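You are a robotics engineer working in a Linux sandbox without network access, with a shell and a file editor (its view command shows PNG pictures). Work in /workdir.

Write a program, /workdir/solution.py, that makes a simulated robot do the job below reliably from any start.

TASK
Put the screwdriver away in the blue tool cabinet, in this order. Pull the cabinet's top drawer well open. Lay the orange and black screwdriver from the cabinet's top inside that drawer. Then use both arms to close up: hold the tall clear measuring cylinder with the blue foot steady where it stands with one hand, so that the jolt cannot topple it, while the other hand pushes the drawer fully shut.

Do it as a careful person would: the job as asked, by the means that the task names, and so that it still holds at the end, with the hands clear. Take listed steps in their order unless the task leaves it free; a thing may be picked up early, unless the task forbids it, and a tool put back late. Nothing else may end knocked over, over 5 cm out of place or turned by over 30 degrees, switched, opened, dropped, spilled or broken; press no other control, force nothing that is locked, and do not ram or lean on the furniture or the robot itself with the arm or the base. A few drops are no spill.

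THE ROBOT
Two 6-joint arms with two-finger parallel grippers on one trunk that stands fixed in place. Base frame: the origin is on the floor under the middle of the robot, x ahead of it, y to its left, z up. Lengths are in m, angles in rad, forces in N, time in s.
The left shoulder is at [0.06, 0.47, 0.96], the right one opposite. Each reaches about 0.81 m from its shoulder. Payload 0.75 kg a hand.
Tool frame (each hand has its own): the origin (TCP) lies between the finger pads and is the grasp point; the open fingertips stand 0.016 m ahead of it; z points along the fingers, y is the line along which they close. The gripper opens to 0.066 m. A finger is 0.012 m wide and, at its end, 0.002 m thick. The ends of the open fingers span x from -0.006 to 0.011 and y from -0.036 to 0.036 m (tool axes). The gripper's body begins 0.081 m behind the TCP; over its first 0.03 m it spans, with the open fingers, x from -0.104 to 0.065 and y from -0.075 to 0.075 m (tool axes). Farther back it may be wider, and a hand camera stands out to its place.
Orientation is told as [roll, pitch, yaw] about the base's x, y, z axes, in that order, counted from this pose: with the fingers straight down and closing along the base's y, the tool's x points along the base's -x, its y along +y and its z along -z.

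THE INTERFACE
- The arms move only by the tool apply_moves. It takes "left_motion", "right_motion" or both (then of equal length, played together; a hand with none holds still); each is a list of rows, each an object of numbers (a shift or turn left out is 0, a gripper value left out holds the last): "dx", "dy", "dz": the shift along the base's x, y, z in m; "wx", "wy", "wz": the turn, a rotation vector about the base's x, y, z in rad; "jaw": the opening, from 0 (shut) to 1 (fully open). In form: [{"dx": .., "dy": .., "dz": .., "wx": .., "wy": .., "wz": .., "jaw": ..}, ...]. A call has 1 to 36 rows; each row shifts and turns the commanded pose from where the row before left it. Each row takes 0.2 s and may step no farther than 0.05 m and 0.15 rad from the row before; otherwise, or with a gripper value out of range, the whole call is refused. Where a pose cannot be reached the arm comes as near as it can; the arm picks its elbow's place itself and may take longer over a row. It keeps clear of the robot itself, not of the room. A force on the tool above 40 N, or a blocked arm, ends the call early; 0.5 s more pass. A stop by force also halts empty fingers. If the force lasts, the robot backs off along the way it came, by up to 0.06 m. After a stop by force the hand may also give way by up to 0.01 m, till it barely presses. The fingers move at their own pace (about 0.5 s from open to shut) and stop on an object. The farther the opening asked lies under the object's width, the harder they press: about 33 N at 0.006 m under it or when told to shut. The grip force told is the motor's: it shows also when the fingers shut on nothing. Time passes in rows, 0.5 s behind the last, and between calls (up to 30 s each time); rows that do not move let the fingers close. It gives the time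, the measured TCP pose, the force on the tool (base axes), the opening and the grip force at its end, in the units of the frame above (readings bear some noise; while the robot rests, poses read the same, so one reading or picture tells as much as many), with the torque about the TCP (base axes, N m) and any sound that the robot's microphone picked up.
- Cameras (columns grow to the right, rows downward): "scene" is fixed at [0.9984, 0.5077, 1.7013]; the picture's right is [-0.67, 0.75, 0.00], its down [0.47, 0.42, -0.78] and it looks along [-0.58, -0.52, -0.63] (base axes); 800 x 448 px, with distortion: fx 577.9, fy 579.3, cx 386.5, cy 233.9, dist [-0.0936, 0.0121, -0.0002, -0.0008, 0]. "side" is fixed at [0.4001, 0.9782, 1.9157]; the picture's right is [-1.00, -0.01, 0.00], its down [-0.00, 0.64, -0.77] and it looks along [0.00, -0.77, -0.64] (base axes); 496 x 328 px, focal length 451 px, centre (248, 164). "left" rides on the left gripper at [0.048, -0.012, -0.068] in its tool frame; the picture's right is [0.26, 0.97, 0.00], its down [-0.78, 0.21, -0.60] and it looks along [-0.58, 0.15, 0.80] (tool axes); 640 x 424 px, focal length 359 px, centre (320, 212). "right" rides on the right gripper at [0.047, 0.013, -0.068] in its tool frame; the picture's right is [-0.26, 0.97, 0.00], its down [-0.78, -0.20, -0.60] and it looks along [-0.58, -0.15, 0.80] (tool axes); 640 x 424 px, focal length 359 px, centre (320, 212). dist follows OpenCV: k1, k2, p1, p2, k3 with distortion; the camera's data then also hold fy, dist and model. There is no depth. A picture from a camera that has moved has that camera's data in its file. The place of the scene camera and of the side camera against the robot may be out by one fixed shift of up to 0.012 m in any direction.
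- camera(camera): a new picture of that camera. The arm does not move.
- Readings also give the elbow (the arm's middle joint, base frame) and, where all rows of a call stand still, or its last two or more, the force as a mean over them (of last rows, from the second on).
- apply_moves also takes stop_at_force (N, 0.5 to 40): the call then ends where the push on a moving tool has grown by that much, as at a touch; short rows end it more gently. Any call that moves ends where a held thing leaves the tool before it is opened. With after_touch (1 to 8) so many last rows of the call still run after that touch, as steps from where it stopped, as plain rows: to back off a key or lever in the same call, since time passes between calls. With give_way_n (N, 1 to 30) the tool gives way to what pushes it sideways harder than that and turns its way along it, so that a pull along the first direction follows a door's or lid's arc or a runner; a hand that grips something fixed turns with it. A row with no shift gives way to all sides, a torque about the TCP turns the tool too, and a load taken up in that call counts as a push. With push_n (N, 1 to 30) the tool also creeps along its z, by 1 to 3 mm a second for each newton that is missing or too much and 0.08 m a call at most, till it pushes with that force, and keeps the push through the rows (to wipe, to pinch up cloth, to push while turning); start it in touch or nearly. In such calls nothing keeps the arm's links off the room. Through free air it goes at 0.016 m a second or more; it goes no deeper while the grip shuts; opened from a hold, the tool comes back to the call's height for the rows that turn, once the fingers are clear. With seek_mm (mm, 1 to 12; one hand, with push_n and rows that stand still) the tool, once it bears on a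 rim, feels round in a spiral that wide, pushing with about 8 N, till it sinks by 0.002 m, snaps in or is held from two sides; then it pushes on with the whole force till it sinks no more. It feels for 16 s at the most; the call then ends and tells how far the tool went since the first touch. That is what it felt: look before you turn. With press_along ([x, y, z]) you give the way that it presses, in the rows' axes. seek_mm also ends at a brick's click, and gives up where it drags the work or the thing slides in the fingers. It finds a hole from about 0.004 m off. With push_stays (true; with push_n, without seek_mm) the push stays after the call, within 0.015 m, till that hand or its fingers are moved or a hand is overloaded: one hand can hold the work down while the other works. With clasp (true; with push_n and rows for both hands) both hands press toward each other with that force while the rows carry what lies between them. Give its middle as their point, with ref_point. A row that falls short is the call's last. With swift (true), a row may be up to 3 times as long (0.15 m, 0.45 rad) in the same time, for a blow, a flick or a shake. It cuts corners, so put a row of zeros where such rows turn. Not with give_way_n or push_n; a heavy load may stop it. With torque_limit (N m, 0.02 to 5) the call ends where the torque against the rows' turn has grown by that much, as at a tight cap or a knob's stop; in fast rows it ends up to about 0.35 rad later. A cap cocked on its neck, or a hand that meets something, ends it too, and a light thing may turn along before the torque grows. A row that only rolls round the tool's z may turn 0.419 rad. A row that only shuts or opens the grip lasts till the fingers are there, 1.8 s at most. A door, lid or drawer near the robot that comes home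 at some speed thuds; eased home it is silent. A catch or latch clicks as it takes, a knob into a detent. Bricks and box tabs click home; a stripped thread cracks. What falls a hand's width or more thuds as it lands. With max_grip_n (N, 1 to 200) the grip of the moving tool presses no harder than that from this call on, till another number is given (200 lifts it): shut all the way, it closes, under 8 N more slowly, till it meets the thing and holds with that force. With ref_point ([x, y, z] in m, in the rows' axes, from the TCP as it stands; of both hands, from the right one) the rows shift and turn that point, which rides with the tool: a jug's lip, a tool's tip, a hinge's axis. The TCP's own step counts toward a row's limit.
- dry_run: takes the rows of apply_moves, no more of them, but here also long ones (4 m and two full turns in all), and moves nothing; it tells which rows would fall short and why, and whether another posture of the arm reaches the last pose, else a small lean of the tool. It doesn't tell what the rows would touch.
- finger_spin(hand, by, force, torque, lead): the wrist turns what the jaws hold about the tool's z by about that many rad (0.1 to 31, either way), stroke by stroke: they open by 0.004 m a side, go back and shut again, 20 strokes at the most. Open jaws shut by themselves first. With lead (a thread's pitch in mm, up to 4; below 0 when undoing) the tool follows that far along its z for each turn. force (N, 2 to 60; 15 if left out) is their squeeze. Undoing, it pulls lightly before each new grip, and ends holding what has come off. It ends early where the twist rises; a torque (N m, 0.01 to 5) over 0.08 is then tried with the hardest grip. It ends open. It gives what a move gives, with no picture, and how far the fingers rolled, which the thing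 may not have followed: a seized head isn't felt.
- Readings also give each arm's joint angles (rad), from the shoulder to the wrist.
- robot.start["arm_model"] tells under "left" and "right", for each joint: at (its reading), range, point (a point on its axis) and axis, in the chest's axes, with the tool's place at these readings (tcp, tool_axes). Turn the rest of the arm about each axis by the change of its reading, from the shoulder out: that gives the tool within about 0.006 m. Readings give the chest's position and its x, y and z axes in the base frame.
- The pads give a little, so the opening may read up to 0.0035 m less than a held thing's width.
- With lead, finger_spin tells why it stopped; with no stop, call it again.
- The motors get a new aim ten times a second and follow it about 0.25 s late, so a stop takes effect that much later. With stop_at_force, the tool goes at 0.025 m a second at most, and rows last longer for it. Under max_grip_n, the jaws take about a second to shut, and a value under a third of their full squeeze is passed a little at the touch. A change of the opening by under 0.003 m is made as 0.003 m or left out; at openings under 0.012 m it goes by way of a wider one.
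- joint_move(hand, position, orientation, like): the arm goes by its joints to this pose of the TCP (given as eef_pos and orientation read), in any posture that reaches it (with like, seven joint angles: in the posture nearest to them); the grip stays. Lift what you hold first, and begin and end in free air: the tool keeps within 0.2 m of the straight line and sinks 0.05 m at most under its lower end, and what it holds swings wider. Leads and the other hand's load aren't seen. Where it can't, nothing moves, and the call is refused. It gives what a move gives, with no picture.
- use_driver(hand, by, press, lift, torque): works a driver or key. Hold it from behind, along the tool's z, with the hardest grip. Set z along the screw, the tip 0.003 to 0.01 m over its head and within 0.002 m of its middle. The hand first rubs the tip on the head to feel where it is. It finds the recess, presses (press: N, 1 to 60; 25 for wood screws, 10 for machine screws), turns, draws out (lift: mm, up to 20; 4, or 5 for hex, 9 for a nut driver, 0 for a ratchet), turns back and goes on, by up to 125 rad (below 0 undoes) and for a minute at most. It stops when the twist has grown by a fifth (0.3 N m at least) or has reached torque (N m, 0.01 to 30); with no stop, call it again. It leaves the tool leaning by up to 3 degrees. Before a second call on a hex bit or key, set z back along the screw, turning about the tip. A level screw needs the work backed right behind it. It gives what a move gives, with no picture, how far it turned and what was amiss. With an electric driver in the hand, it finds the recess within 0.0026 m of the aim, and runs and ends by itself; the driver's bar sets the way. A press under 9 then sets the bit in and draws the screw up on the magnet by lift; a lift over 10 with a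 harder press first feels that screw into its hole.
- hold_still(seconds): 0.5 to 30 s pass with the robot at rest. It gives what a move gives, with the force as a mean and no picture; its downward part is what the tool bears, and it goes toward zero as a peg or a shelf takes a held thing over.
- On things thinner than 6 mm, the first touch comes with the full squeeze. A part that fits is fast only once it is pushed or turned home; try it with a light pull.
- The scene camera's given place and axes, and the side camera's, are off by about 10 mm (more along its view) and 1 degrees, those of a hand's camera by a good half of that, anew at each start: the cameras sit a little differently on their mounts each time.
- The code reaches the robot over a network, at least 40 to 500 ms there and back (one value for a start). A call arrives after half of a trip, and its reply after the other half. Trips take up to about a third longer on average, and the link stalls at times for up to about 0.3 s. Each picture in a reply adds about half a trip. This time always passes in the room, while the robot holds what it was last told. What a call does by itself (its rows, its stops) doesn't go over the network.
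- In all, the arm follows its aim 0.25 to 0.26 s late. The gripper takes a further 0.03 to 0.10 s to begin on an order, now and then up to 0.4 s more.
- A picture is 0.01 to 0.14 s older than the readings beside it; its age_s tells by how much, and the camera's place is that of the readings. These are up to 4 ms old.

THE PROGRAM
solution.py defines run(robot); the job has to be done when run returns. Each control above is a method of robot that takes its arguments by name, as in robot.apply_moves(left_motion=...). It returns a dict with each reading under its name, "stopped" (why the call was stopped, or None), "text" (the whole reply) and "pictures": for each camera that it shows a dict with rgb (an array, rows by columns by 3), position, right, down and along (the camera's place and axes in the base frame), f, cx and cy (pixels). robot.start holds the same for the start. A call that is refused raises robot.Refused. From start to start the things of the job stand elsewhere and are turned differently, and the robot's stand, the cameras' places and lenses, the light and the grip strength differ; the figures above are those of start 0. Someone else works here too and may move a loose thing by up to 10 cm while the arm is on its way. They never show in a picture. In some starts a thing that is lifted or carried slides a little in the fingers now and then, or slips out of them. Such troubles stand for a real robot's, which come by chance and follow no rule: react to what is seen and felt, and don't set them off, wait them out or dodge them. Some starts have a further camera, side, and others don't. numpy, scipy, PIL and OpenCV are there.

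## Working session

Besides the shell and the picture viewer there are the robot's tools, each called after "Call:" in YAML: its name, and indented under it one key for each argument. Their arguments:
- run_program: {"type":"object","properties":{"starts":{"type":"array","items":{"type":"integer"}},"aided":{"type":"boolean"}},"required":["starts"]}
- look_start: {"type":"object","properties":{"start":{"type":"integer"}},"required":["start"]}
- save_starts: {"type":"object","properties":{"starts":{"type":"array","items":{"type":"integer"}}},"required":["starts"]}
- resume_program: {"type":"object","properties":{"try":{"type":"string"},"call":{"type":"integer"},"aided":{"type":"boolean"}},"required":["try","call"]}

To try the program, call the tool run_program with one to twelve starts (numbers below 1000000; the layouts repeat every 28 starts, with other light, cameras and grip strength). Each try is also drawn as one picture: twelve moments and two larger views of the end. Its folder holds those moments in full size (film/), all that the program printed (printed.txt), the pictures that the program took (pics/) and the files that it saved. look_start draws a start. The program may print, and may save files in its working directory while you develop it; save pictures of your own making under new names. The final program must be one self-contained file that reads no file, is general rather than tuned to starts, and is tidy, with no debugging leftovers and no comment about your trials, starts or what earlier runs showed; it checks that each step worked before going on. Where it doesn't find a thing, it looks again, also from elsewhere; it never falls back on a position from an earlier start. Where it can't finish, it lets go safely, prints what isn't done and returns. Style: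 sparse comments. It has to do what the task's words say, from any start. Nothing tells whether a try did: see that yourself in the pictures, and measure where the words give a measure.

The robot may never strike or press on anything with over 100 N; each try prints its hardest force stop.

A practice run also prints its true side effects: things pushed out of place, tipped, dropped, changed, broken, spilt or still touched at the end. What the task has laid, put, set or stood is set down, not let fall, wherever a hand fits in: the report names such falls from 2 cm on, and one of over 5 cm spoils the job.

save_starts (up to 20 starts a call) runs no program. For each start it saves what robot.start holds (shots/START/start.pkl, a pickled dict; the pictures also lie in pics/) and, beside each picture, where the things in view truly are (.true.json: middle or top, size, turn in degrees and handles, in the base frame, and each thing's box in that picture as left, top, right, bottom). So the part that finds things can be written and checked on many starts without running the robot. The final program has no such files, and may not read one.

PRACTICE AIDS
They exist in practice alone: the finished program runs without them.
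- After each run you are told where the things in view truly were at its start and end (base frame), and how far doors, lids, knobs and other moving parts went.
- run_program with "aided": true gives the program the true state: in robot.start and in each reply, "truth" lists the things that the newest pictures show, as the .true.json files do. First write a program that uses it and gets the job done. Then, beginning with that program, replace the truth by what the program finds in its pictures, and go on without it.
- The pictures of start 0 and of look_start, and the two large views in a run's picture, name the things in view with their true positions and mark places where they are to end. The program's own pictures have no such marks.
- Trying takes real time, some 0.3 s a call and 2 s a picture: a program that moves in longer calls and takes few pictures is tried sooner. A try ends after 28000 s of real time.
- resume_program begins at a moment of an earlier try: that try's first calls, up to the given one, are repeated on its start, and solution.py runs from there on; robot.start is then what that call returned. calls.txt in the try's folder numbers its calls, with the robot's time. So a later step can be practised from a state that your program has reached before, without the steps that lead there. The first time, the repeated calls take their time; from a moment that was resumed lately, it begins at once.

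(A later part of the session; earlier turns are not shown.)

View /tmp/m.png

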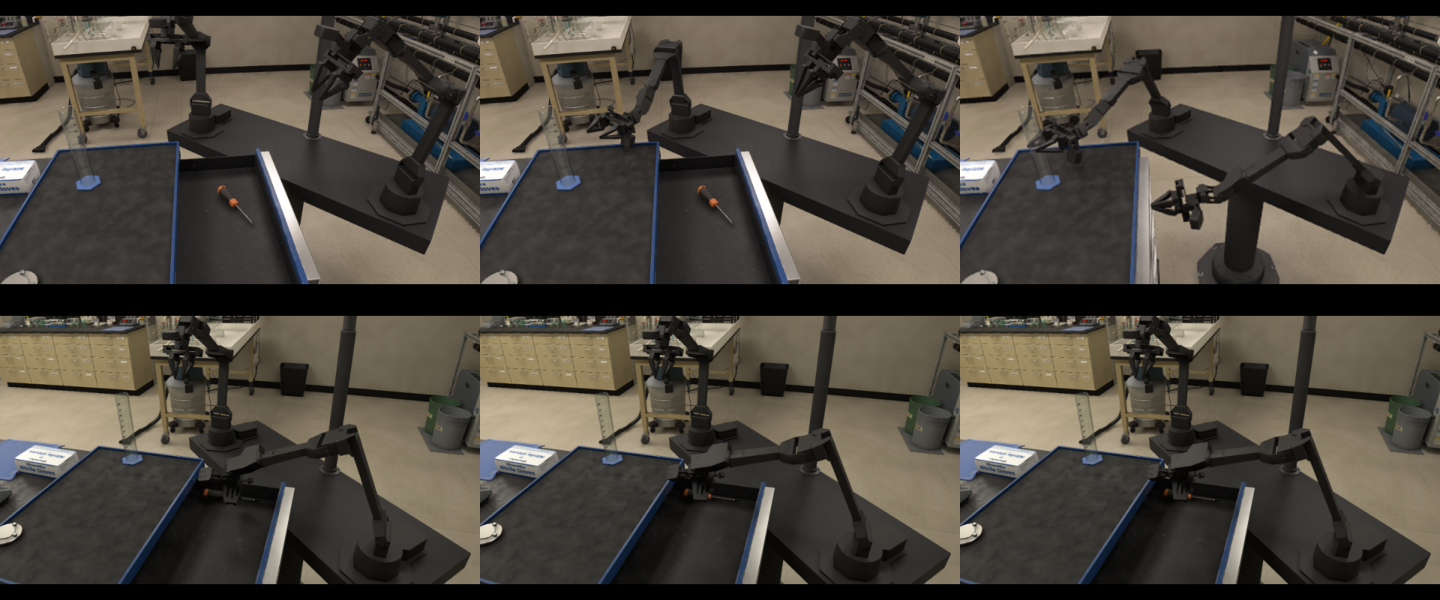

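```bash
cd /workdir && wc -l src/*.py && cat build.sh && cat src/f_plan.py
```

```text
  107 src/a_geom.py
   84 src/b_view.py
  254 src/c_cab.py
  141 src/d_find.py
  224 src/e_arm.py
  274 src/f_plan.py
  395 src/g_job.py
   77 src/z_dev.py
 1556 total
#!/bin/bash
cd /workdir
if [ "$1" = final ]; then cat src/[a-g]_*.py > solution.py; else cat src/[a-g]_*.py src/z_dev.py $2 > solution.py; fi
python3 -c "import solution" && wc -l solution.py


# ---------------------------------------------------------------- planning

UNFIT = 100
WIDE_OPEN, LIFT = 0.31, 0.03
HANDLE_RADIUS = 0.0165
DRIVER_RADII = ((0.01, 0.02, 0.035, 0.05, 0.06), (HANDLE_RADIUS, 0.0155, 0.013, 0.013, 0.003))
STATION_COSTS = ((-0.032, -0.02, 0.005, 0.014, 0.025, 0.045, 0.052, 0.069, 0.075, 0.14), (3, 0.6, 0, 0.1, 1.3, 1, 30, 30, 2, 5))
DRIVER_BALLS = np.array([[s, 0, -AXIS_SLOPE * s, np.interp(s, *DRIVER_RADII) - 0.002] for s in np.linspace(-0.033, 0.155, 9)])
Grasp = namedtuple('Grasp', 'arm choice cost tcp axes width gape postures')


class World:
    """What is known of the cabinet, the things on it and the two arms."""

    def __init__(self, arms):
        self.arms, self.opening = arms, 0.0
        self.cabinet = self.driver = self.cylinder = None

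    def other(self, arm):
        return self.arms[arm.side > 0]

    def boxes(self, opening):
        inner, front = DRAWER_HALF_WIDTH, opening + DRAWER_FRONT
        return [((BACK, -HALF_WIDTH, 0), (FACE, HALF_WIDTH, TOP)),
                ((FACE - RIM_WIDTH, -HALF_WIDTH, 0), (FACE, HALF_WIDTH, TOP + 0.011)),
                ((BACK, HALF_WIDTH, 0), (FACE, 0.42, 0.92)),
                ((FACE, 0.27, PULL_TOP), (0, 0.31, 0.955)),
                ((FACE, -inner, 0), (0, inner, 0.833)),
                ((BACK, -0.325, 0.835), (front, 0.325, DRAWER_FLOOR)),
                ((BACK, inner, 0.835), (front, 0.325, 0.915)),
                ((BACK, -0.325, 0.835), (front, -inner, 0.915)),
                ((front, -0.325, 0.835), (opening + PULL_ROOT, 0.325, PULL_TOP)),
                ((front, -inner, 0.9), (opening, inner, PULL_TOP))]

    def gaps(self, arm, q, width, opening=None):
        """For each of the arm's balls: the gap to the furniture, and that to the cylinder and the other arm."""
        middles, radii = arm.balls(q, width)
        points, other = middles.reshape(-1, 3).T.astype(np.float32), self.other(arm)
        solid, loose = box_gap(points, (-0.3, -0.6, 0), (0.18, 0.6, 0.833)), np.inf
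        if self.cabinet:
            own = self.cabinet.to_own(points.T).T.astype(np.float32, order='C')
            for low, high in self.boxes(self.opening if opening is None else opening):
                solid = np.minimum(solid, box_gap(own, low, high))
        if self.cylinder:
            away = np.hypot(*(points[:2] - self.cylinder.pose[:2, None]))
            for radius, height in ((TUBE_RADIUS, TUBE_HEIGHT), (FOOT_RADIUS, FOOT_HEIGHT)):
                loose = np.minimum(loose, np.hypot(excess(away - radius), excess(points[2] - TOP - height)))
        elbow, wrist, tcp, _ = other.chain(other.joints)
        for middle, radius in [(p, 0.07) for p in line(elbow, wrist, 5)] + [(0.5 * (wrist + tcp), 0.125), (tcp, 0.05)]:
            loose = np.minimum(loose, box_gap(points, middle, middle) - radius)
        return [gap.reshape(middles.shape[:-1]) - radii for gap in (solid, loose)]

    def strain(self, arm, q, width, opening=None, fingers_free=True):
        """How awkward each posture is; UNFIT or more where it cannot be used."""
        beyond = np.sum(excess(LOWEST - q) + excess(q - HIGHEST), -1)
        cost, fit = UNFIT * (2 + beyond), beyond == 0
        q = q[fit]
        solid, loose = self.gaps(arm, q, np.broadcast_to(width, fit.shape)[fit], opening)
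        loose = loose[:, 0 if fingers_free else FINGER_BALLS:].min(1, initial=1)
        clash = excess(-0.0009 - solid.min(1, initial=1)) + excess(0.008 - loose)
        cost[fit] = (UNFIT * (clash > 0) + 3000 * clash + (excess(0.05 - loose) / 0.025) ** 2
                     + (excess(0.02 - solid[:, FINGER_BALLS:FINGER_BALLS + 20].min(1, initial=1)) / 0.015) ** 2
                     + (excess(0.9 - q[:, 2]) / 0.45) ** 2 + (excess(0.4 - abs(q[:, 4])) / 0.12) ** 2
                     + np.sum(excess(abs(q[:, [3, 5]]) - 2.6), 1))
        return cost

    def driver_room(self, shifts):
        """How far the screwdriver, so shifted, is from the cylinder's axis, and its handle from the cabinet's face."""
        points = posed(self.driver.pose + shifts * [1, 1, 0], DRIVER_BALLS[:, :3], 0)
        return (np.linalg.norm(points[..., :2] - self.cylinder.pose[:2], axis=2).min(1),
                FACE - self.cabinet.to_own(points[:, :4])[..., 0].max(1))

    def route(self, arm, goal):
        """Postures, the goal last, between which the joints can swing clear of everything."""
        start, random = arm.joints, np.random.default_rng(0)
        ends = np.array([start, goal])
        end_gaps, end_points = np.minimum(*self.gaps(arm, ends, arm.width)), arm.balls(ends, arm.width)[0]

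        def rate(vias):
            corners = np.concatenate([np.tile(start, (len(vias), 1, 1)), vias, np.tile(goal, (len(vias), 1, 1))], 1)
            legs = np.diff(corners, axis=1)
            q = corners[:, :-1, None] + legs[:, :, None] * np.linspace(0.1, 1, 10)[:, None]
            q = q.reshape(len(vias), -1, 6)
            gaps, points = np.minimum(*self.gaps(arm, q, arm.width)), arm.balls(q, arm.width)[0]
            wanted = 0.045
            for gap, point in zip(end_gaps, end_points):
                wanted = np.minimum(wanted, gap + 0.2 * np.linalg.norm(points - point, axis=-1) - 0.003)
            length = np.linalg.norm(legs * [1, 1, 0.7, 0.4, 0.4, 0.2], axis=2).sum(1)
            return excess(wanted - gaps).max((1, 2)), length

        vias = line(start, goal, 4)[None, 1:3]
        if rate(vias)[0][0] == 0:
            return [goal]
        low, high = LOWEST.copy(), HIGHEST.copy()
        if start[4] * goal[4] > 0:
            (low if goal[4] > 0 else high)[4] = 0.3 * np.sign(goal[4])
        if len(arm.load):
            low[2] = 1.1
        vias = start + random.uniform((0, 0.4), (0.6, 1), (150, 2))[..., None] * (goal - start)
        for spread in (1.0, 0.5, 0.3, 0.15):
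            others = random.choice(vias, 150) + random.normal(size=(150, 2, 6)) * random.uniform(0, 0.5 * spread, (150, 1, 1))
            vias = np.vstack([vias[:6], others.clip(low, high)])
            lack, length = rate(vias)
            vias = vias[np.argsort(150 * lack + length)[:6]]
        if rate(vias[:1])[0][0] > 0.03:
            raise Trouble(f'the {arm.name} arm has no clear way')
        return [*vias[0], goal]


def box_gap(points, low, high):
    """Distance of points, given as rows of x, y and z, from a box; below 0 inside."""
    x, y, z = (np.maximum(float(a) - p, p - float(b)) for p, a, b in zip(points, low, high))
    return np.sqrt(excess(x) ** 2 + excess(y) ** 2 + excess(z) ** 2) + np.minimum(np.maximum(np.maximum(x, y), z), 0)


def jumps(postures):
    """UNFIT where a joint would have to leap between postures that follow each other."""
    return UNFIT * np.any(abs(np.diff(postures, axis=0)) > 1.2, axis=(0, 2))


def plan_lookout(world, arm, point):
    """A posture near the shoulder from which the hand's camera sees the point."""
    heading, far = bearing(point - arm.shoulder), math.dist(point[:2], arm.shoulder[:2])
    out, height = np.array([(0.25, 0.48), (0.27, 0.43), (0.28, 0.37), (0.2, 0.37), (0.2, 0.3)]).T
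    axes = aim(heading, np.clip(np.arctan2(arm.shoulder[2] + height - 0.13 - point[2], far - out - 0.05) + 25 * DEG, 0.9, 1.8))
    q = arm.solve(arm.shoulder + np.outer(out, level(heading)) + np.outer(height, UP) + HAND * axes[..., 2], axes, 1)
    return q[np.argmin(world.strain(arm, q, FULL_JAW) - height)]


def plan_pull(world, arm, width):
    """Where along the pull, and how turned, a hand can go all the way between shut and open."""
    cabinet = world.cabinet

    def lay_out(choices):
        place, slant, dip, roll, branch = choices.T
        axes = aim(cabinet.yaw + math.pi + slant, dip, np.copysign(math.pi / 2, roll))
        tcp = cabinet.to_base(np.outer(place, [0, 1, 0]) + PULL_HEIGHT * UP)
        stages = [(0, -0.004), (0, 0.06), (0.1, 0.1), (0.2, 0.2), (WIDE_OPEN, WIDE_OPEN), (WIDE_OPEN, WIDE_OPEN + 0.05)]
        q = np.array([arm.solve(tcp + out * cabinet.out, axes, np.sign(branch)) for _, out in stages])
        cost = np.max([world.strain(arm, p, width, opening) for p, (opening, _) in zip(q, stages)], 0) + jumps(q)
        cost += (slant / 0.25) ** 2 + ((dip - 10 * DEG) / 0.1) ** 2 + (place / 0.25) ** 2
        return cost + 0.3 * np.ptp(q, axis=0).sum(1) + 0.05 * abs(q[1] - arm.joints).sum(1), tcp, axes, q

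    choice, cost = optimise(lambda c: lay_out(c)[0], (-0.24, -0.4, 0.05, -1, -1), (0.2, 0.4, 0.4, 1, 1))
    _, tcp, axes, q = lay_out(choice[None])
    return Grasp(arm, choice, cost, tcp[0], axes[0], 0.025, width, q[:, 0])


def driver_grip(lean, tilt, facing):
    """Tool axes in the screwdriver's own, leaning along it and tilted round it."""
    return rot_x(tilt) @ rot_y(lean) @ DOWN @ rot_z(facing)


def plan_pick(world, arm, facing, seed=None):
    """The best grip of this hand on the screwdriver; its postures are afar, near, touching, holding and lifted."""
    (x, y, yaw), surface, _ = world.driver

    def lay_out(choices):
        station, lean, tilt, _, depth, play = choices.T
        width = 2 * np.interp(station, *DRIVER_RADII)
        gape = np.minimum(width + play, FULL_JAW)
        axes = rot_z(yaw) @ driver_grip(lean, tilt, facing)
        spot = [x, y, 0] + np.outer(station, level(yaw)) + np.outer(surface + AXIS_HEIGHT - AXIS_SLOPE * station, UP)
        ahead, tcp = axes[..., 2], spot - depth[:, None] * axes[..., 2]
        touch = tcp + np.outer((gape - width) / 2 * abs(np.sin(tilt)), UP)
        q = np.array([arm.solve(touch - 0.1 * ahead, axes, 1, span=0.595), arm.solve(touch - 0.04 * ahead, axes, 1),
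                      arm.solve(touch, axes, 1), arm.solve(tcp, axes, 1), arm.solve(tcp + LIFT * UP, axes, 1, BENT)])
        cost = np.max([world.strain(arm, p, w) for p, w in zip(q, (gape, gape, gape, width, width))], 0) + jumps(q)
        cost += UNFIT * (world.driver_room(arm.pose(q[-1])[0] - tcp)[0] < TUBE_RADIUS + 0.02)
        tips = world.cabinet.to_own([touch + 0.016 * ahead + way * gape[:, None] / 2 * axes[..., 1] for way in (-1, 1)])
        behind_rim = (tips[..., 0] > FACE - 0.005) & (tips[..., 2] < RIM_TOP + 0.01) & (surface == TOP)
        cost += UNFIT * behind_rim.any(0)
        camera = (tcp + apply(axes, arm.palm[0, :3]) - [x, y, surface + AXIS_HEIGHT]) @ rot_z(yaw)
        room = np.linalg.norm(camera[:, None] - DRIVER_BALLS[:, :3], axis=2) - DRIVER_BALLS[:, 3] - PALM[0, 3]
        cost += (excess(0.012 - room.min(1)) / 0.004) ** 2
        cost += np.interp(station, *STATION_COSTS)
        cost += (excess(depth - 0.004) / 0.005) ** 2 + (width > 0.01) * np.minimum(excess(depth - 0.006) / 0.001, 2.5) ** 2
        cost += lean ** 2 + (tilt / 0.6) ** 2 + ((0.036 - play) / 0.015) ** 2
        return cost + 0.1 * abs(q[0, :, 5] - arm.joints[5]), tcp, axes, width, gape, q

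    bounds = (-0.032, -1.05, -0.95, facing, 0.003, 0.018), (0.14, 1.05, 0.95, facing, 0.013, 0.036)
    choice, cost = optimise(lambda c: lay_out(c)[0], *bounds, seed)
    _, tcp, axes, width, gape, q = lay_out(choice[None])
    return Grasp(arm, choice, cost, tcp[0], axes[0], width[0], gape[0], q[:, 0])


def plan_rake(world, arm):
    """Shut fingertips laid over the handle to roll it nearer; the postures are afar, near, touching and drawn back."""
    (x, y, yaw), surface, _ = world.driver

    def lay_out(choices):
        station, beyond, slant, dip, stroke = choices.T
        crest = [x, y, surface + AXIS_HEIGHT + HANDLE_RADIUS] + np.outer(station, level(yaw))
        heading = bearing(crest - arm.shoulder) + slant
        ahead, q = level(heading), []
        tip = crest + beyond[:, None] * ahead
        for back, rise, steeper in ((0.06, 0.06, 0.15), (0.003, 0.015, 0), (0, -0.002, 0), (stroke[:, None], -0.012, 6 * stroke)):
            axes = aim(heading, dip + steeper)
            q.append(arm.solve(tip - back * ahead + rise * UP - apply(axes, FINGER[1, :3]), axes, 1))
        to_cylinder, to_face = world.driver_room(-stroke[:, None] * ahead)
        cost = world.strain(arm, np.array(q), 0).max(0) + jumps(q) + UNFIT * ((to_cylinder < FOOT_RADIUS + 0.02) | (to_face < 0.03))
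        cost += 500 * (0.025 - beyond) + 100 * (0.06 - stroke) + 6 * np.cos(heading - yaw) ** 2
        return cost, tip, axes, np.array(q)

    choice, cost = optimise(lambda c: lay_out(c)[0], (-0.03, 0.002, -0.3, 0.3, 0.025), (0.012, 0.025, 0.3, 0.7, 0.06))
    _, tip, axes, q = lay_out(choice[None])
    return Grasp(arm, choice, cost, tip[0], axes[0], 0, 0, q[:, 0])


def held_balls(grasp):
    station, lean, tilt, facing, depth, _ = grasp.choice
    middles = (DRIVER_BALLS[:, :3] - [station, 0, -AXIS_SLOPE * station]) @ driver_grip(lean, tilt, facing) + depth * UP
    return np.c_[middles, DRIVER_BALLS[:, 3]]


def plan_lay(world, grasp, surface, seed=None):
    """Where on the top or in the drawer the screwdriver, so held, can be laid; its postures lead down to there."""
    arm, cabinet, (station, lean, _, facing, depth, _) = copy.copy(grasp.arm), world.cabinet, grasp.choice
    arm.load = held_balls(grasp)
    back, front, height = (BACK, FACE, LIFT) if surface == TOP else (FACE, world.opening + DRAWER_FRONT, 0.15)

    def lay_out(choices):
        x, y, yaw, tilt = choices.T
        axes = rot_z(yaw) @ driver_grip(lean, tilt, facing)
        handle = cabinet.to_base(np.c_[x, y, np.full(len(x), surface + AXIS_HEIGHT - AXIS_SLOPE * station)])
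        tcp = handle + station * level(yaw) - depth * axes[..., 2]
        rises = ((height, BENT), (height / 2 + 0.007, BENT + 0.01), (0.014, math.inf), (0.002, math.inf))
        q = np.array([arm.solve(tcp + rise * UP, axes, 1, span) for rise, span in rises])
        cost = np.max([world.strain(arm, p, w) for p, w in zip(q, (grasp.gape, grasp.gape, grasp.width, grasp.width))], 0) + jumps(q)
        ends = cabinet.to_own([handle + s * level(yaw) for s in (BUTT, TIP)])
        room = np.min([ends[..., 0] - back, front - ends[..., 0], DRAWER_HALF_WIDTH - abs(ends[..., 1])], axis=(0, 1))
        cost += UNFIT * (room < 0.025) + (excess(0.08 - room) / 0.035) ** 2 + (tilt / 0.4) ** 2
        cost += (excess(np.linalg.norm(handle - arm.shoulder, axis=1) - 0.62) / 0.06) ** 2
        cost += (excess(1.2 - q[-1, :, 2]) / 0.2) ** 2
        return cost + 0.3 * abs(q[0] - grasp.postures[-1]) @ [1, 1, 0.5, 0.5, 0.5, 0.5], tcp, axes, q

    choice, cost = optimise(lambda c: lay_out(c)[0], (back, -0.28, -3.6, -0.8), (front, 0.28, 3.6, 0.8), seed)
    _, tcp, axes, q = lay_out(choice[None])
    return Grasp(grasp.arm, choice, cost, tcp[0], axes[0], grasp.width, grasp.gape, q[:, 0])


def plan_transfer(world, may_shift):
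    """Cost, grip, surface and lay. Where no grip is firm, the screwdriver is first raked (no lay) or shifted on the top."""
    rakes = [plan_rake(world, arm) for arm in world.arms]
    plans = [(UNFIT, None, None, None)] + [(rake.cost + (7 if may_shift else 40), rake, TOP, None) for rake in rakes]
    grasps = [plan_pick(world, arm, facing) for arm in world.arms for facing in (0, math.pi)]
    for grasp in sorted(grasps, key=lambda g: g.cost):
        station, depth = grasp.choice[[0, 4]]
        weakness = min(30 * grasp.width * (excess(depth - 0.007) / 0.001) ** 2 + (excess(station - 0.085) / 0.015) ** 2, 20)
        for surface, extra in ((DRAWER_FLOOR, weakness), (TOP, 2 if may_shift and world.driver.surface == TOP else UNFIT)):
            if grasp.cost + extra < min(plan[0] for plan in plans):
                lay = plan_lay(world, grasp, surface)
                plans.append((grasp.cost + extra + lay.cost, grasp, surface, lay))
    return min(plans, key=lambda plan: plan[0])


def plan_hold(world, arm, seed=None):
    """A grip on the cylinder's tube from the side, the camera on top; its postures are afar, near and holding."""
    foot = np.r_[world.cylinder.pose[:2], TOP]

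    def lay_out(choices):
        slant, dip, height, branch = choices.T
        axes = aim(bearing(foot - arm.shoulder) + slant, dip, math.pi)
        tcp = foot + np.outer(height, UP) + 0.003 * axes[..., 2]
        q = np.array([arm.solve(tcp - back * axes[..., 2], axes, np.sign(branch)) for back in (0.13, 0.065, 0)])
        cost = np.max([world.strain(arm, p, FULL_JAW, fingers_free=False) for p in q], 0) + jumps(q)
        cost += (slant / 1.2) ** 2 + (dip / 0.4) ** 2 + ((height - 0.14) / 0.04) ** 2
        return cost + 0.3 * np.ptp(q, axis=0).sum(1) + 0.05 * abs(q[0] - arm.joints).sum(1), tcp, axes, q

    choice, cost = optimise(lambda c: lay_out(c)[0], (-1, 0, 0.1, -1), (1, 0.35, 0.19, 1), seed)
    _, tcp, axes, q = lay_out(choice[None])
    return Grasp(arm, choice, cost, tcp[0], axes[0], 2 * TUBE_RADIUS, FULL_JAW, q[:, 0])
```

```bash
cd /workdir && cat src/g_job.py
```

```text
# ---------------------------------------------------------------- the job

class Job:
    def __init__(self, robot):
        self.robot, self.link = robot, Link(robot)
        self.arms, self.world = self.link.arms, World(self.link.arms)
        self.camera_errors = {name: None for name in ('scene', 'side') if name in robot.start['pictures']}
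        self.shut_fronts = {}

    # -- looking

    def picture(self, camera):
        return View(self.robot.camera(camera=camera)['pictures'][camera])

    def mask_arms(self, view, arms):
        eye = view.pose()[0]
        for arm in arms:
            middles, radii = (part[:FINGER_BALLS + 20] for part in arm.balls(arm.joints, arm.width))
            sizes = radii * view.focal[0] / np.linalg.norm(middles - eye, axis=1)
            for (u, v), size in zip(view.project(middles), sizes):
                cv2.circle(view.free, (int(u), int(v)), int(size) + 1, 0, -1)
        return view

    def fixed_views(self):
        views = {}
        for name, error in self.camera_errors.items():
            view = self.picture(name)
            view.error = view.error if error is None else error
            self.mask_arms(view, self.arms)
            if error is not None or align(view, self.world.cabinet):
                self.camera_errors[name], views[name] = view.error, view
        return views

    def hand_view(self, arm):
        """The hand's picture, with the camera on its true mount and the hand's known error."""
        view = self.picture(arm.name)
        axes = view.axes.T @ arm.told_mount[1]
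        view.pivot = view.place - axes @ arm.told_mount[0]
        view.place, view.axes = view.pivot + axes @ arm.mount[0], arm.mount[1] @ axes.T
        mask_fingers(view, view.pivot, axes, arm.width)
        view.error, view.doubt, view.weight = arm.error(arm.offsets), arm.doubt(), 2.0
        return self.mask_arms(view, [self.world.other(arm)])

    def adopt_error(self, arm, view):
        arm.learn(view.error, rim_evidence(view, self.world.cabinet))

    def look(self, *arms):
        """New views from the fixed cameras and these hands; they also renew the hands' errors and the cylinder's place."""
        views = list(self.fixed_views().values())
        for arm in arms:
            views.append(self.hand_view(arm))
            if align(views[-1], self.world.cabinet):
                self.adopt_error(arm, views[-1])
        self.world.cylinder = self.sight_cylinder(views) or self.world.cylinder
        return views

    def search(self, find, places, arms):
        """What `find` makes of the views, if need be with the hands' cameras turned to these places of the cabinet."""
        found = find(self.look())
        for place in places:
            for arm in arms:
                if found is None:
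                    self.travel(arm, plan_lookout(self.world, arm, self.world.cabinet.to_base(place)))
                    found = find(self.look(arm))
        return found

    def sight_driver(self, views):
        return find_driver(views, self.world.cabinet, self.world.opening, self.world.driver)

    def sight_cylinder(self, views):
        return find_cylinder(views, self.world.cabinet, self.world.cylinder)

    def sight_fronts(self, views):
        """Where each of these cameras has the front of the nearly shut drawer; each errs in its own way."""
        fronts = {name: measure_opening([view], self.world.cabinet, -0.02, 0.03) for name, view in views.items()}
        return {name: front for name, front in fronts.items() if front is not None}

    def locate_cylinder(self):
        seen = self.search(self.sight_cylinder, [(-0.25, y, TOP) for y in (0.15, -0.15)], self.arms[::-1])
        if not seen:
            raise Trouble('the cylinder is not seen standing on the cabinet')
        self.world.cylinder = seen

    # -- moving

    def travel(self, arm, goal):
        if abs(goal - arm.joints).max() > 0.08:
            for posture in self.world.route(arm, goal):
                arm.swing(posture)

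    def park(self, arm):
        cabinet = self.world.cabinet
        self.travel(arm, plan_lookout(self.world, arm, cabinet.to_base([-0.2, 0, TOP]) if cabinet else level(0.0) + TOP * UP))

    # -- finding everything

    def calibrate(self, arm):
        """Finds the camera's true mount, with the floor behind the fingers."""
        for heading in (35, 55, 15) if arm.side > 0 else (-70, -50, -30):
            place = arm.shoulder + 0.32 * level(heading * DEG) + 0.2 * UP
            self.travel(arm, arm.solve(place, aim(heading * DEG, 95 * DEG), 1))
            view = self.picture(arm.name)
            view.place, view.axes = arm.told_mount
            view.pivot = view.place
            if calibrate_mount(view, arm.width):
                arm.mount = view.pose()
                return

    def locate(self, views):
        cabinet, aligned = locate_cabinet(views, [guess for view in views for guess in guess_cabinets(view)])
        if cabinet:
            self.world.cabinet, self.world.cylinder = cabinet, find_cylinder(aligned, cabinet)

    def survey(self):
        world = self.world
        self.locate([self.mask_arms(View(self.robot.start['pictures'][name]), self.arms) for name in self.camera_errors])
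        for arm in self.arms:
            self.calibrate(arm)
        fixed = {name: self.mask_arms(self.picture(name), self.arms) for name in self.camera_errors}
        if not world.cabinet:
            self.locate(list(fixed.values()))
        for arm in self.arms:
            self.park(arm)
        hands = {arm: self.hand_view(arm) for arm in self.arms}
        if not world.cabinet:
            self.locate(list(hands.values()))
        if not world.cabinet:
            raise Trouble('the cabinet is not to be seen')
        fixed, hands = ({key: view for key, view in views.items() if align(view, world.cabinet, 0.02)} for views in (fixed, hands))
        views = [*fixed.values(), *hands.values()]
        if not views:
            raise Trouble("the cabinet's place is not certain")
        world.cabinet = settle_cabinet(views, world.cabinet)
        self.camera_errors.update({name: view.error for name, view in fixed.items()})
        for arm, view in hands.items():
            self.adopt_error(arm, view)
        self.shut_fronts = self.sight_fronts(fixed)
        world.cylinder = self.sight_cylinder(views)
        if not world.cylinder:
            self.locate_cylinder()

    # -- the drawer

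    def check_opening(self, low, high, arms):
        """Renews how far the drawer is out, looking for its front between these bounds; False if it is not there."""
        world = self.world
        found = self.search(lambda views: measure_opening(views, world.cabinet, max(low, -0.01), high),
                            [(world.opening, 0, PULL_TOP)], arms)
        if found is not None:
            world.opening = max(found, 0)
        return found is not None

    def open_drawer(self):
        world, out = self.world, self.world.cabinet.out
        for _ in range(4):
            grasp = min((plan_pull(world, arm, FULL_JAW) for arm in self.arms), key=lambda g: g.cost)
            if grasp.cost >= UNFIT:
                raise Trouble("neither hand reaches the drawer's pull")
            arm, pull = grasp.arm, grasp.tcp + world.opening * out
            self.travel(arm, arm.solve(pull + 0.06 * out, grasp.axes, np.sign(grasp.postures[0, 4])))
            if arm.reach(pull + 0.04 * out, grasp.axes, 0.01):
                if arm.glide(pull + 0.006 * out, grasp.axes, 0.006):
                    arm.creep(-out, (arm.pose()[0] - pull) @ out + 0.003)
                arm.set_jaw(0)
                if 0.016 < arm.width < 0.034:
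                    tcp, axes = arm.pose()
                    arm.glide(tcp + (WIDE_OPEN - world.opening) * out, axes, 0.014, touching=True)
                    world.opening += (arm.pose()[0] - tcp) @ out
                arm.open_jaw(FULL_JAW, 2)
                arm.back_off(0.05 * out)
            self.park(arm)
            if not self.check_opening(world.opening - 0.04, world.opening + 0.04, self.arms):
                self.check_opening(-0.01, TRAVEL, self.arms)
            if world.opening > WIDE_OPEN - 0.04:
                return
        raise Trouble('the drawer does not come out')

    # -- the screwdriver

    def locate_driver(self):
        middle = self.world.opening / 2
        places = [(-0.2, 0, TOP), (middle, 0.1, DRAWER_FLOOR), (-0.15, 0.25, TOP), (middle, -0.15, DRAWER_FLOOR), (-0.2, -0.25, TOP)]
        self.world.driver = self.search(self.sight_driver, places, self.arms[::-1])
        if not self.world.driver:
            raise Trouble('the screwdriver is not to be seen')

    def approach_driver(self, grasp):
        """Brings the open hand near, looking on the way; the grasp as it then has to be, or None."""
        world, arm = self.world, grasp.arm
        arm.open_jaw(grasp.gape)
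        self.travel(arm, grasp.postures[0])
        for stage in (0, 1):
            arm.reach(*arm.pose(grasp.postures[stage]), 0.01, 0.008, 0.01)
            seen = self.sight_driver(self.look(arm))
            if not seen or has_moved(world.driver, seen, 0.02) or abs(wrap(seen.pose[2] - world.driver.pose[2])) > 0.25:
                break
            world.driver = seen
            grasp = plan_pick(world, arm, grasp.choice[3], grasp.choice)
            if grasp.cost >= UNFIT:
                break
        else:
            if arm.reach(*arm.pose(grasp.postures[1]), 0.006, 0.003, 0.006):
                return grasp
        arm.back_off(0.06 * UP - 0.02 * arm.pose()[1][:, 2])
        return None

    def holds_driver(self, arm):
        return arm.width > 0.0015 and arm.reading('grip_force') > 5

    def pinch_driver(self, grasp):
        """Shuts the fingers while the hand sinks, so that the lower one keeps to the surface."""
        arm, slope = grasp.arm, abs(math.sin(grasp.choice[2])) / 2
        for _ in range(7):
            drop = (arm.width - grasp.width) * slope - 0.007
            arm.sink(grasp.tcp[2] + excess(drop) - 0.004)
            if drop > 0.002:
                arm.set_jaw(grasp.width + drop / slope, 2)
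            elif arm.set_jaw(0, 5) and arm.reading('grip_force') > 10:
                break

    def pick_driver(self, grasp):
        arm = grasp.arm
        if arm.press_on(*arm.pose(grasp.postures[2]), 0.006):
            self.pinch_driver(grasp)
        if -0.006 < arm.width - grasp.width < 0.004 and self.holds_driver(arm):
            arm.load = held_balls(grasp)
            tcp, axes = arm.pose()
            if self.carry(arm, arm.solve(tcp + (LIFT + 0.005) * UP, axes, 1, BENT)):
                return True
        self.let_go(arm, grasp.gape)
        return False

    def carry(self, arm, goal):
        """Takes the loaded arm to a posture; False if the screwdriver is lost on the way."""
        for _ in range(8):
            (here, now), (there, then) = arm.pose(), arm.pose(goal)
            count = int(math.dist(here, there) / 0.03 + np.linalg.norm(turn_between(now, then)) / 0.15) + 4
            if arm.follow(line(arm.joints, goal, count)[1:]) or not self.holds_driver(arm):
                return self.holds_driver(arm)
        raise Trouble(f'the {arm.name} arm is held up')

    def let_go(self, arm, width):
        arm.open_jaw(width, 4)
        arm.load = arm.load[:0]
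        tcp, axes = arm.pose()
        arm.back_off(0.03 * UP - 0.02 * axes[:, 2], 0.008)
        arm.back_off(max(TOP + 0.06 - arm.pose()[0][2], 0.02) * UP, 0.02)

    def lay_driver(self, lay):
        """Carries the screwdriver to its place and sets it down; False if it is lost on the way."""
        arm = lay.arm
        if all(self.carry(arm, goal) for goal in self.world.route(arm, lay.postures[0]) + list(lay.postures[1:3])):
            arm.sink(lay.tcp[2] - 0.007)
        held = self.holds_driver(arm)
        self.let_go(arm, lay.width + 0.022)
        return held

    def transfer_driver(self, grasp, surface, lay):
        grasp = self.approach_driver(grasp)
        if grasp:
            lay = plan_lay(self.world, grasp, surface, lay.choice)
            if lay.cost < UNFIT:
                return self.pick_driver(grasp) and self.lay_driver(lay)
        return False

    def rake_driver(self, rake):
        arm = rake.arm
        near, touching, drawn = (arm.pose(q) for q in rake.postures[1:])
        arm.set_jaw(0)
        self.travel(arm, rake.postures[0])
        if arm.reach(*near, 0.008):
            arm.glide(*touching, 0.006, touching=True)
            arm.sink(touching[0][2] - 0.004)
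            arm.press_on(*drawn, 0.012)
        arm.back_off(0.05 * UP)
        self.park(arm)
        return True

    def stow_driver(self):
        world, shifts = self.world, 0
        self.locate_driver()
        for _ in range(14):
            _, grasp, surface, lay = plan_transfer(world, shifts < 3)
            if not grasp:
                break
            self.park(world.other(grasp.arm))
            done = self.transfer_driver(grasp, surface, lay) if lay else self.rake_driver(grasp)
            shifts += done and surface == TOP
            world.driver = self.sight_driver(self.look(grasp.arm))
            if not world.driver:
                self.park(grasp.arm)
                self.locate_driver()
            if done and surface == world.driver.surface == DRAWER_FLOOR:
                return
        if world.driver.surface == TOP:
            raise Trouble('neither hand can take the screwdriver')
        print('The screwdriver slipped into the drawer and could not be laid down anew.')

    # -- closing up

    def hold_cylinder(self, arm):
        world = self.world
        arm.open_jaw(FULL_JAW)
        for _ in range(6):
            grasp = plan_hold(world, arm)
            if grasp.cost >= UNFIT:
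                break
            self.travel(arm, grasp.postures[0])
            for stage in (0, 1):
                arm.reach(*arm.pose(grasp.postures[stage]), 0.012, 0.008, 0.015)
                before = world.cylinder
                seen = self.sight_cylinder(self.look(arm))
                grasp = plan_hold(world, arm, grasp.choice)
                if not seen or has_moved(before, seen, 0.02) or grasp.cost >= UNFIT:
                    break
            else:
                if all(arm.reach(*arm.pose(q), 0.007, 0.0025, 0.012) for q in grasp.postures[1:]):
                    arm.relax()
                    arm.set_jaw(0, 1, force=8)
                    if abs(arm.width - grasp.width) < 0.01:
                        return
            self.release_cylinder(arm)
            self.locate_cylinder()
        raise Trouble('the cylinder cannot be held')

    def release_cylinder(self, arm):
        arm.open_jaw(FULL_JAW, 5)
        arm.back_off(-0.09 * arm.pose()[1][:, 2], 0.01)

    def push_drawer(self, grasp):
        """Pushes on the pull with the fingertips till the drawer goes no farther."""
        world, arm, out = self.world, grasp.arm, self.world.cabinet.out
        home = grasp.tcp + 0.016 * out - 0.003 * UP
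        arm.reach(home + (world.opening + 0.02) * out, grasp.axes, 0.01, 0.006)
        if arm.glide(home + 0.012 * out, grasp.axes, 0.01, touching=True):
            arm.creep(-out, 0.035)
        world.opening = max((arm.pose()[0] - home) @ out, 0)
        arm.back_off(0.05 * out)

    def shut_drawer(self, push):
        world, arm = self.world, push.arm
        self.travel(arm, arm.solve(push.tcp + (world.opening + 0.05) * world.cabinet.out, push.axes, np.sign(push.postures[0, 4])))
        for _ in range(3):
            self.push_drawer(push)
            fronts = self.sight_fronts(self.fixed_views())
            if world.opening < 0.025 and all(front < self.shut_fronts.get(name, 0.02) + 0.0035 for name, front in fronts.items()):
                return
        raise Trouble('the drawer does not shut fully')

    def close_up(self):
        world = self.world
        for arm in self.arms:
            self.park(arm)
        self.check_opening(world.opening - 0.1, TRAVEL, self.arms)
        self.locate_cylinder()
        plans = [(plan_hold(world, arm), plan_pull(world, world.other(arm), FULL_JAW)) for arm in self.arms]
        hold, push = min(plans, key=lambda pair: pair[0].cost + pair[1].cost)
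        if hold.cost + push.cost >= UNFIT:
            raise Trouble('the cylinder and the drawer cannot both be reached')
        push.arm.set_jaw(0.01)
        self.hold_cylinder(hold.arm)
        try:
            self.shut_drawer(push)
        finally:
            self.release_cylinder(hold.arm)

    def withdraw(self):
        """Sets down what a hand still holds, and takes the hands clear."""
        for arm in self.arms:
            if len(arm.load):
                arm.sink((TOP if self.world.cabinet.has_on_top(arm.pose()[0]) else DRAWER_FLOOR) + AXIS_HEIGHT)
                self.let_go(arm, FULL_JAW)
            with contextlib.suppress(Trouble):
                self.park(arm)

    def finish(self):
        self.withdraw()
        self.locate_cylinder()


def run(robot):
    job = Job(robot)
    steps = [(job.survey, 'finding the cabinet'), (job.open_drawer, 'opening the drawer'),
             (job.stow_driver, 'laying the screwdriver in it'), (job.close_up, 'shutting it with the cylinder held'),
             (job.finish, 'seeing that the cylinder still stands')]
    for number, (step, _) in enumerate(steps):
        try:
            step()
        except (Trouble, robot.Refused) as trouble:
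            print(f'Stopped: {trouble}. Not done: ' + '; '.join(name for _, name in steps[number:]) + '.')
            job.withdraw()
            return
    print('Done: the screwdriver lies in the shut top drawer, and the cylinder stands.')
```

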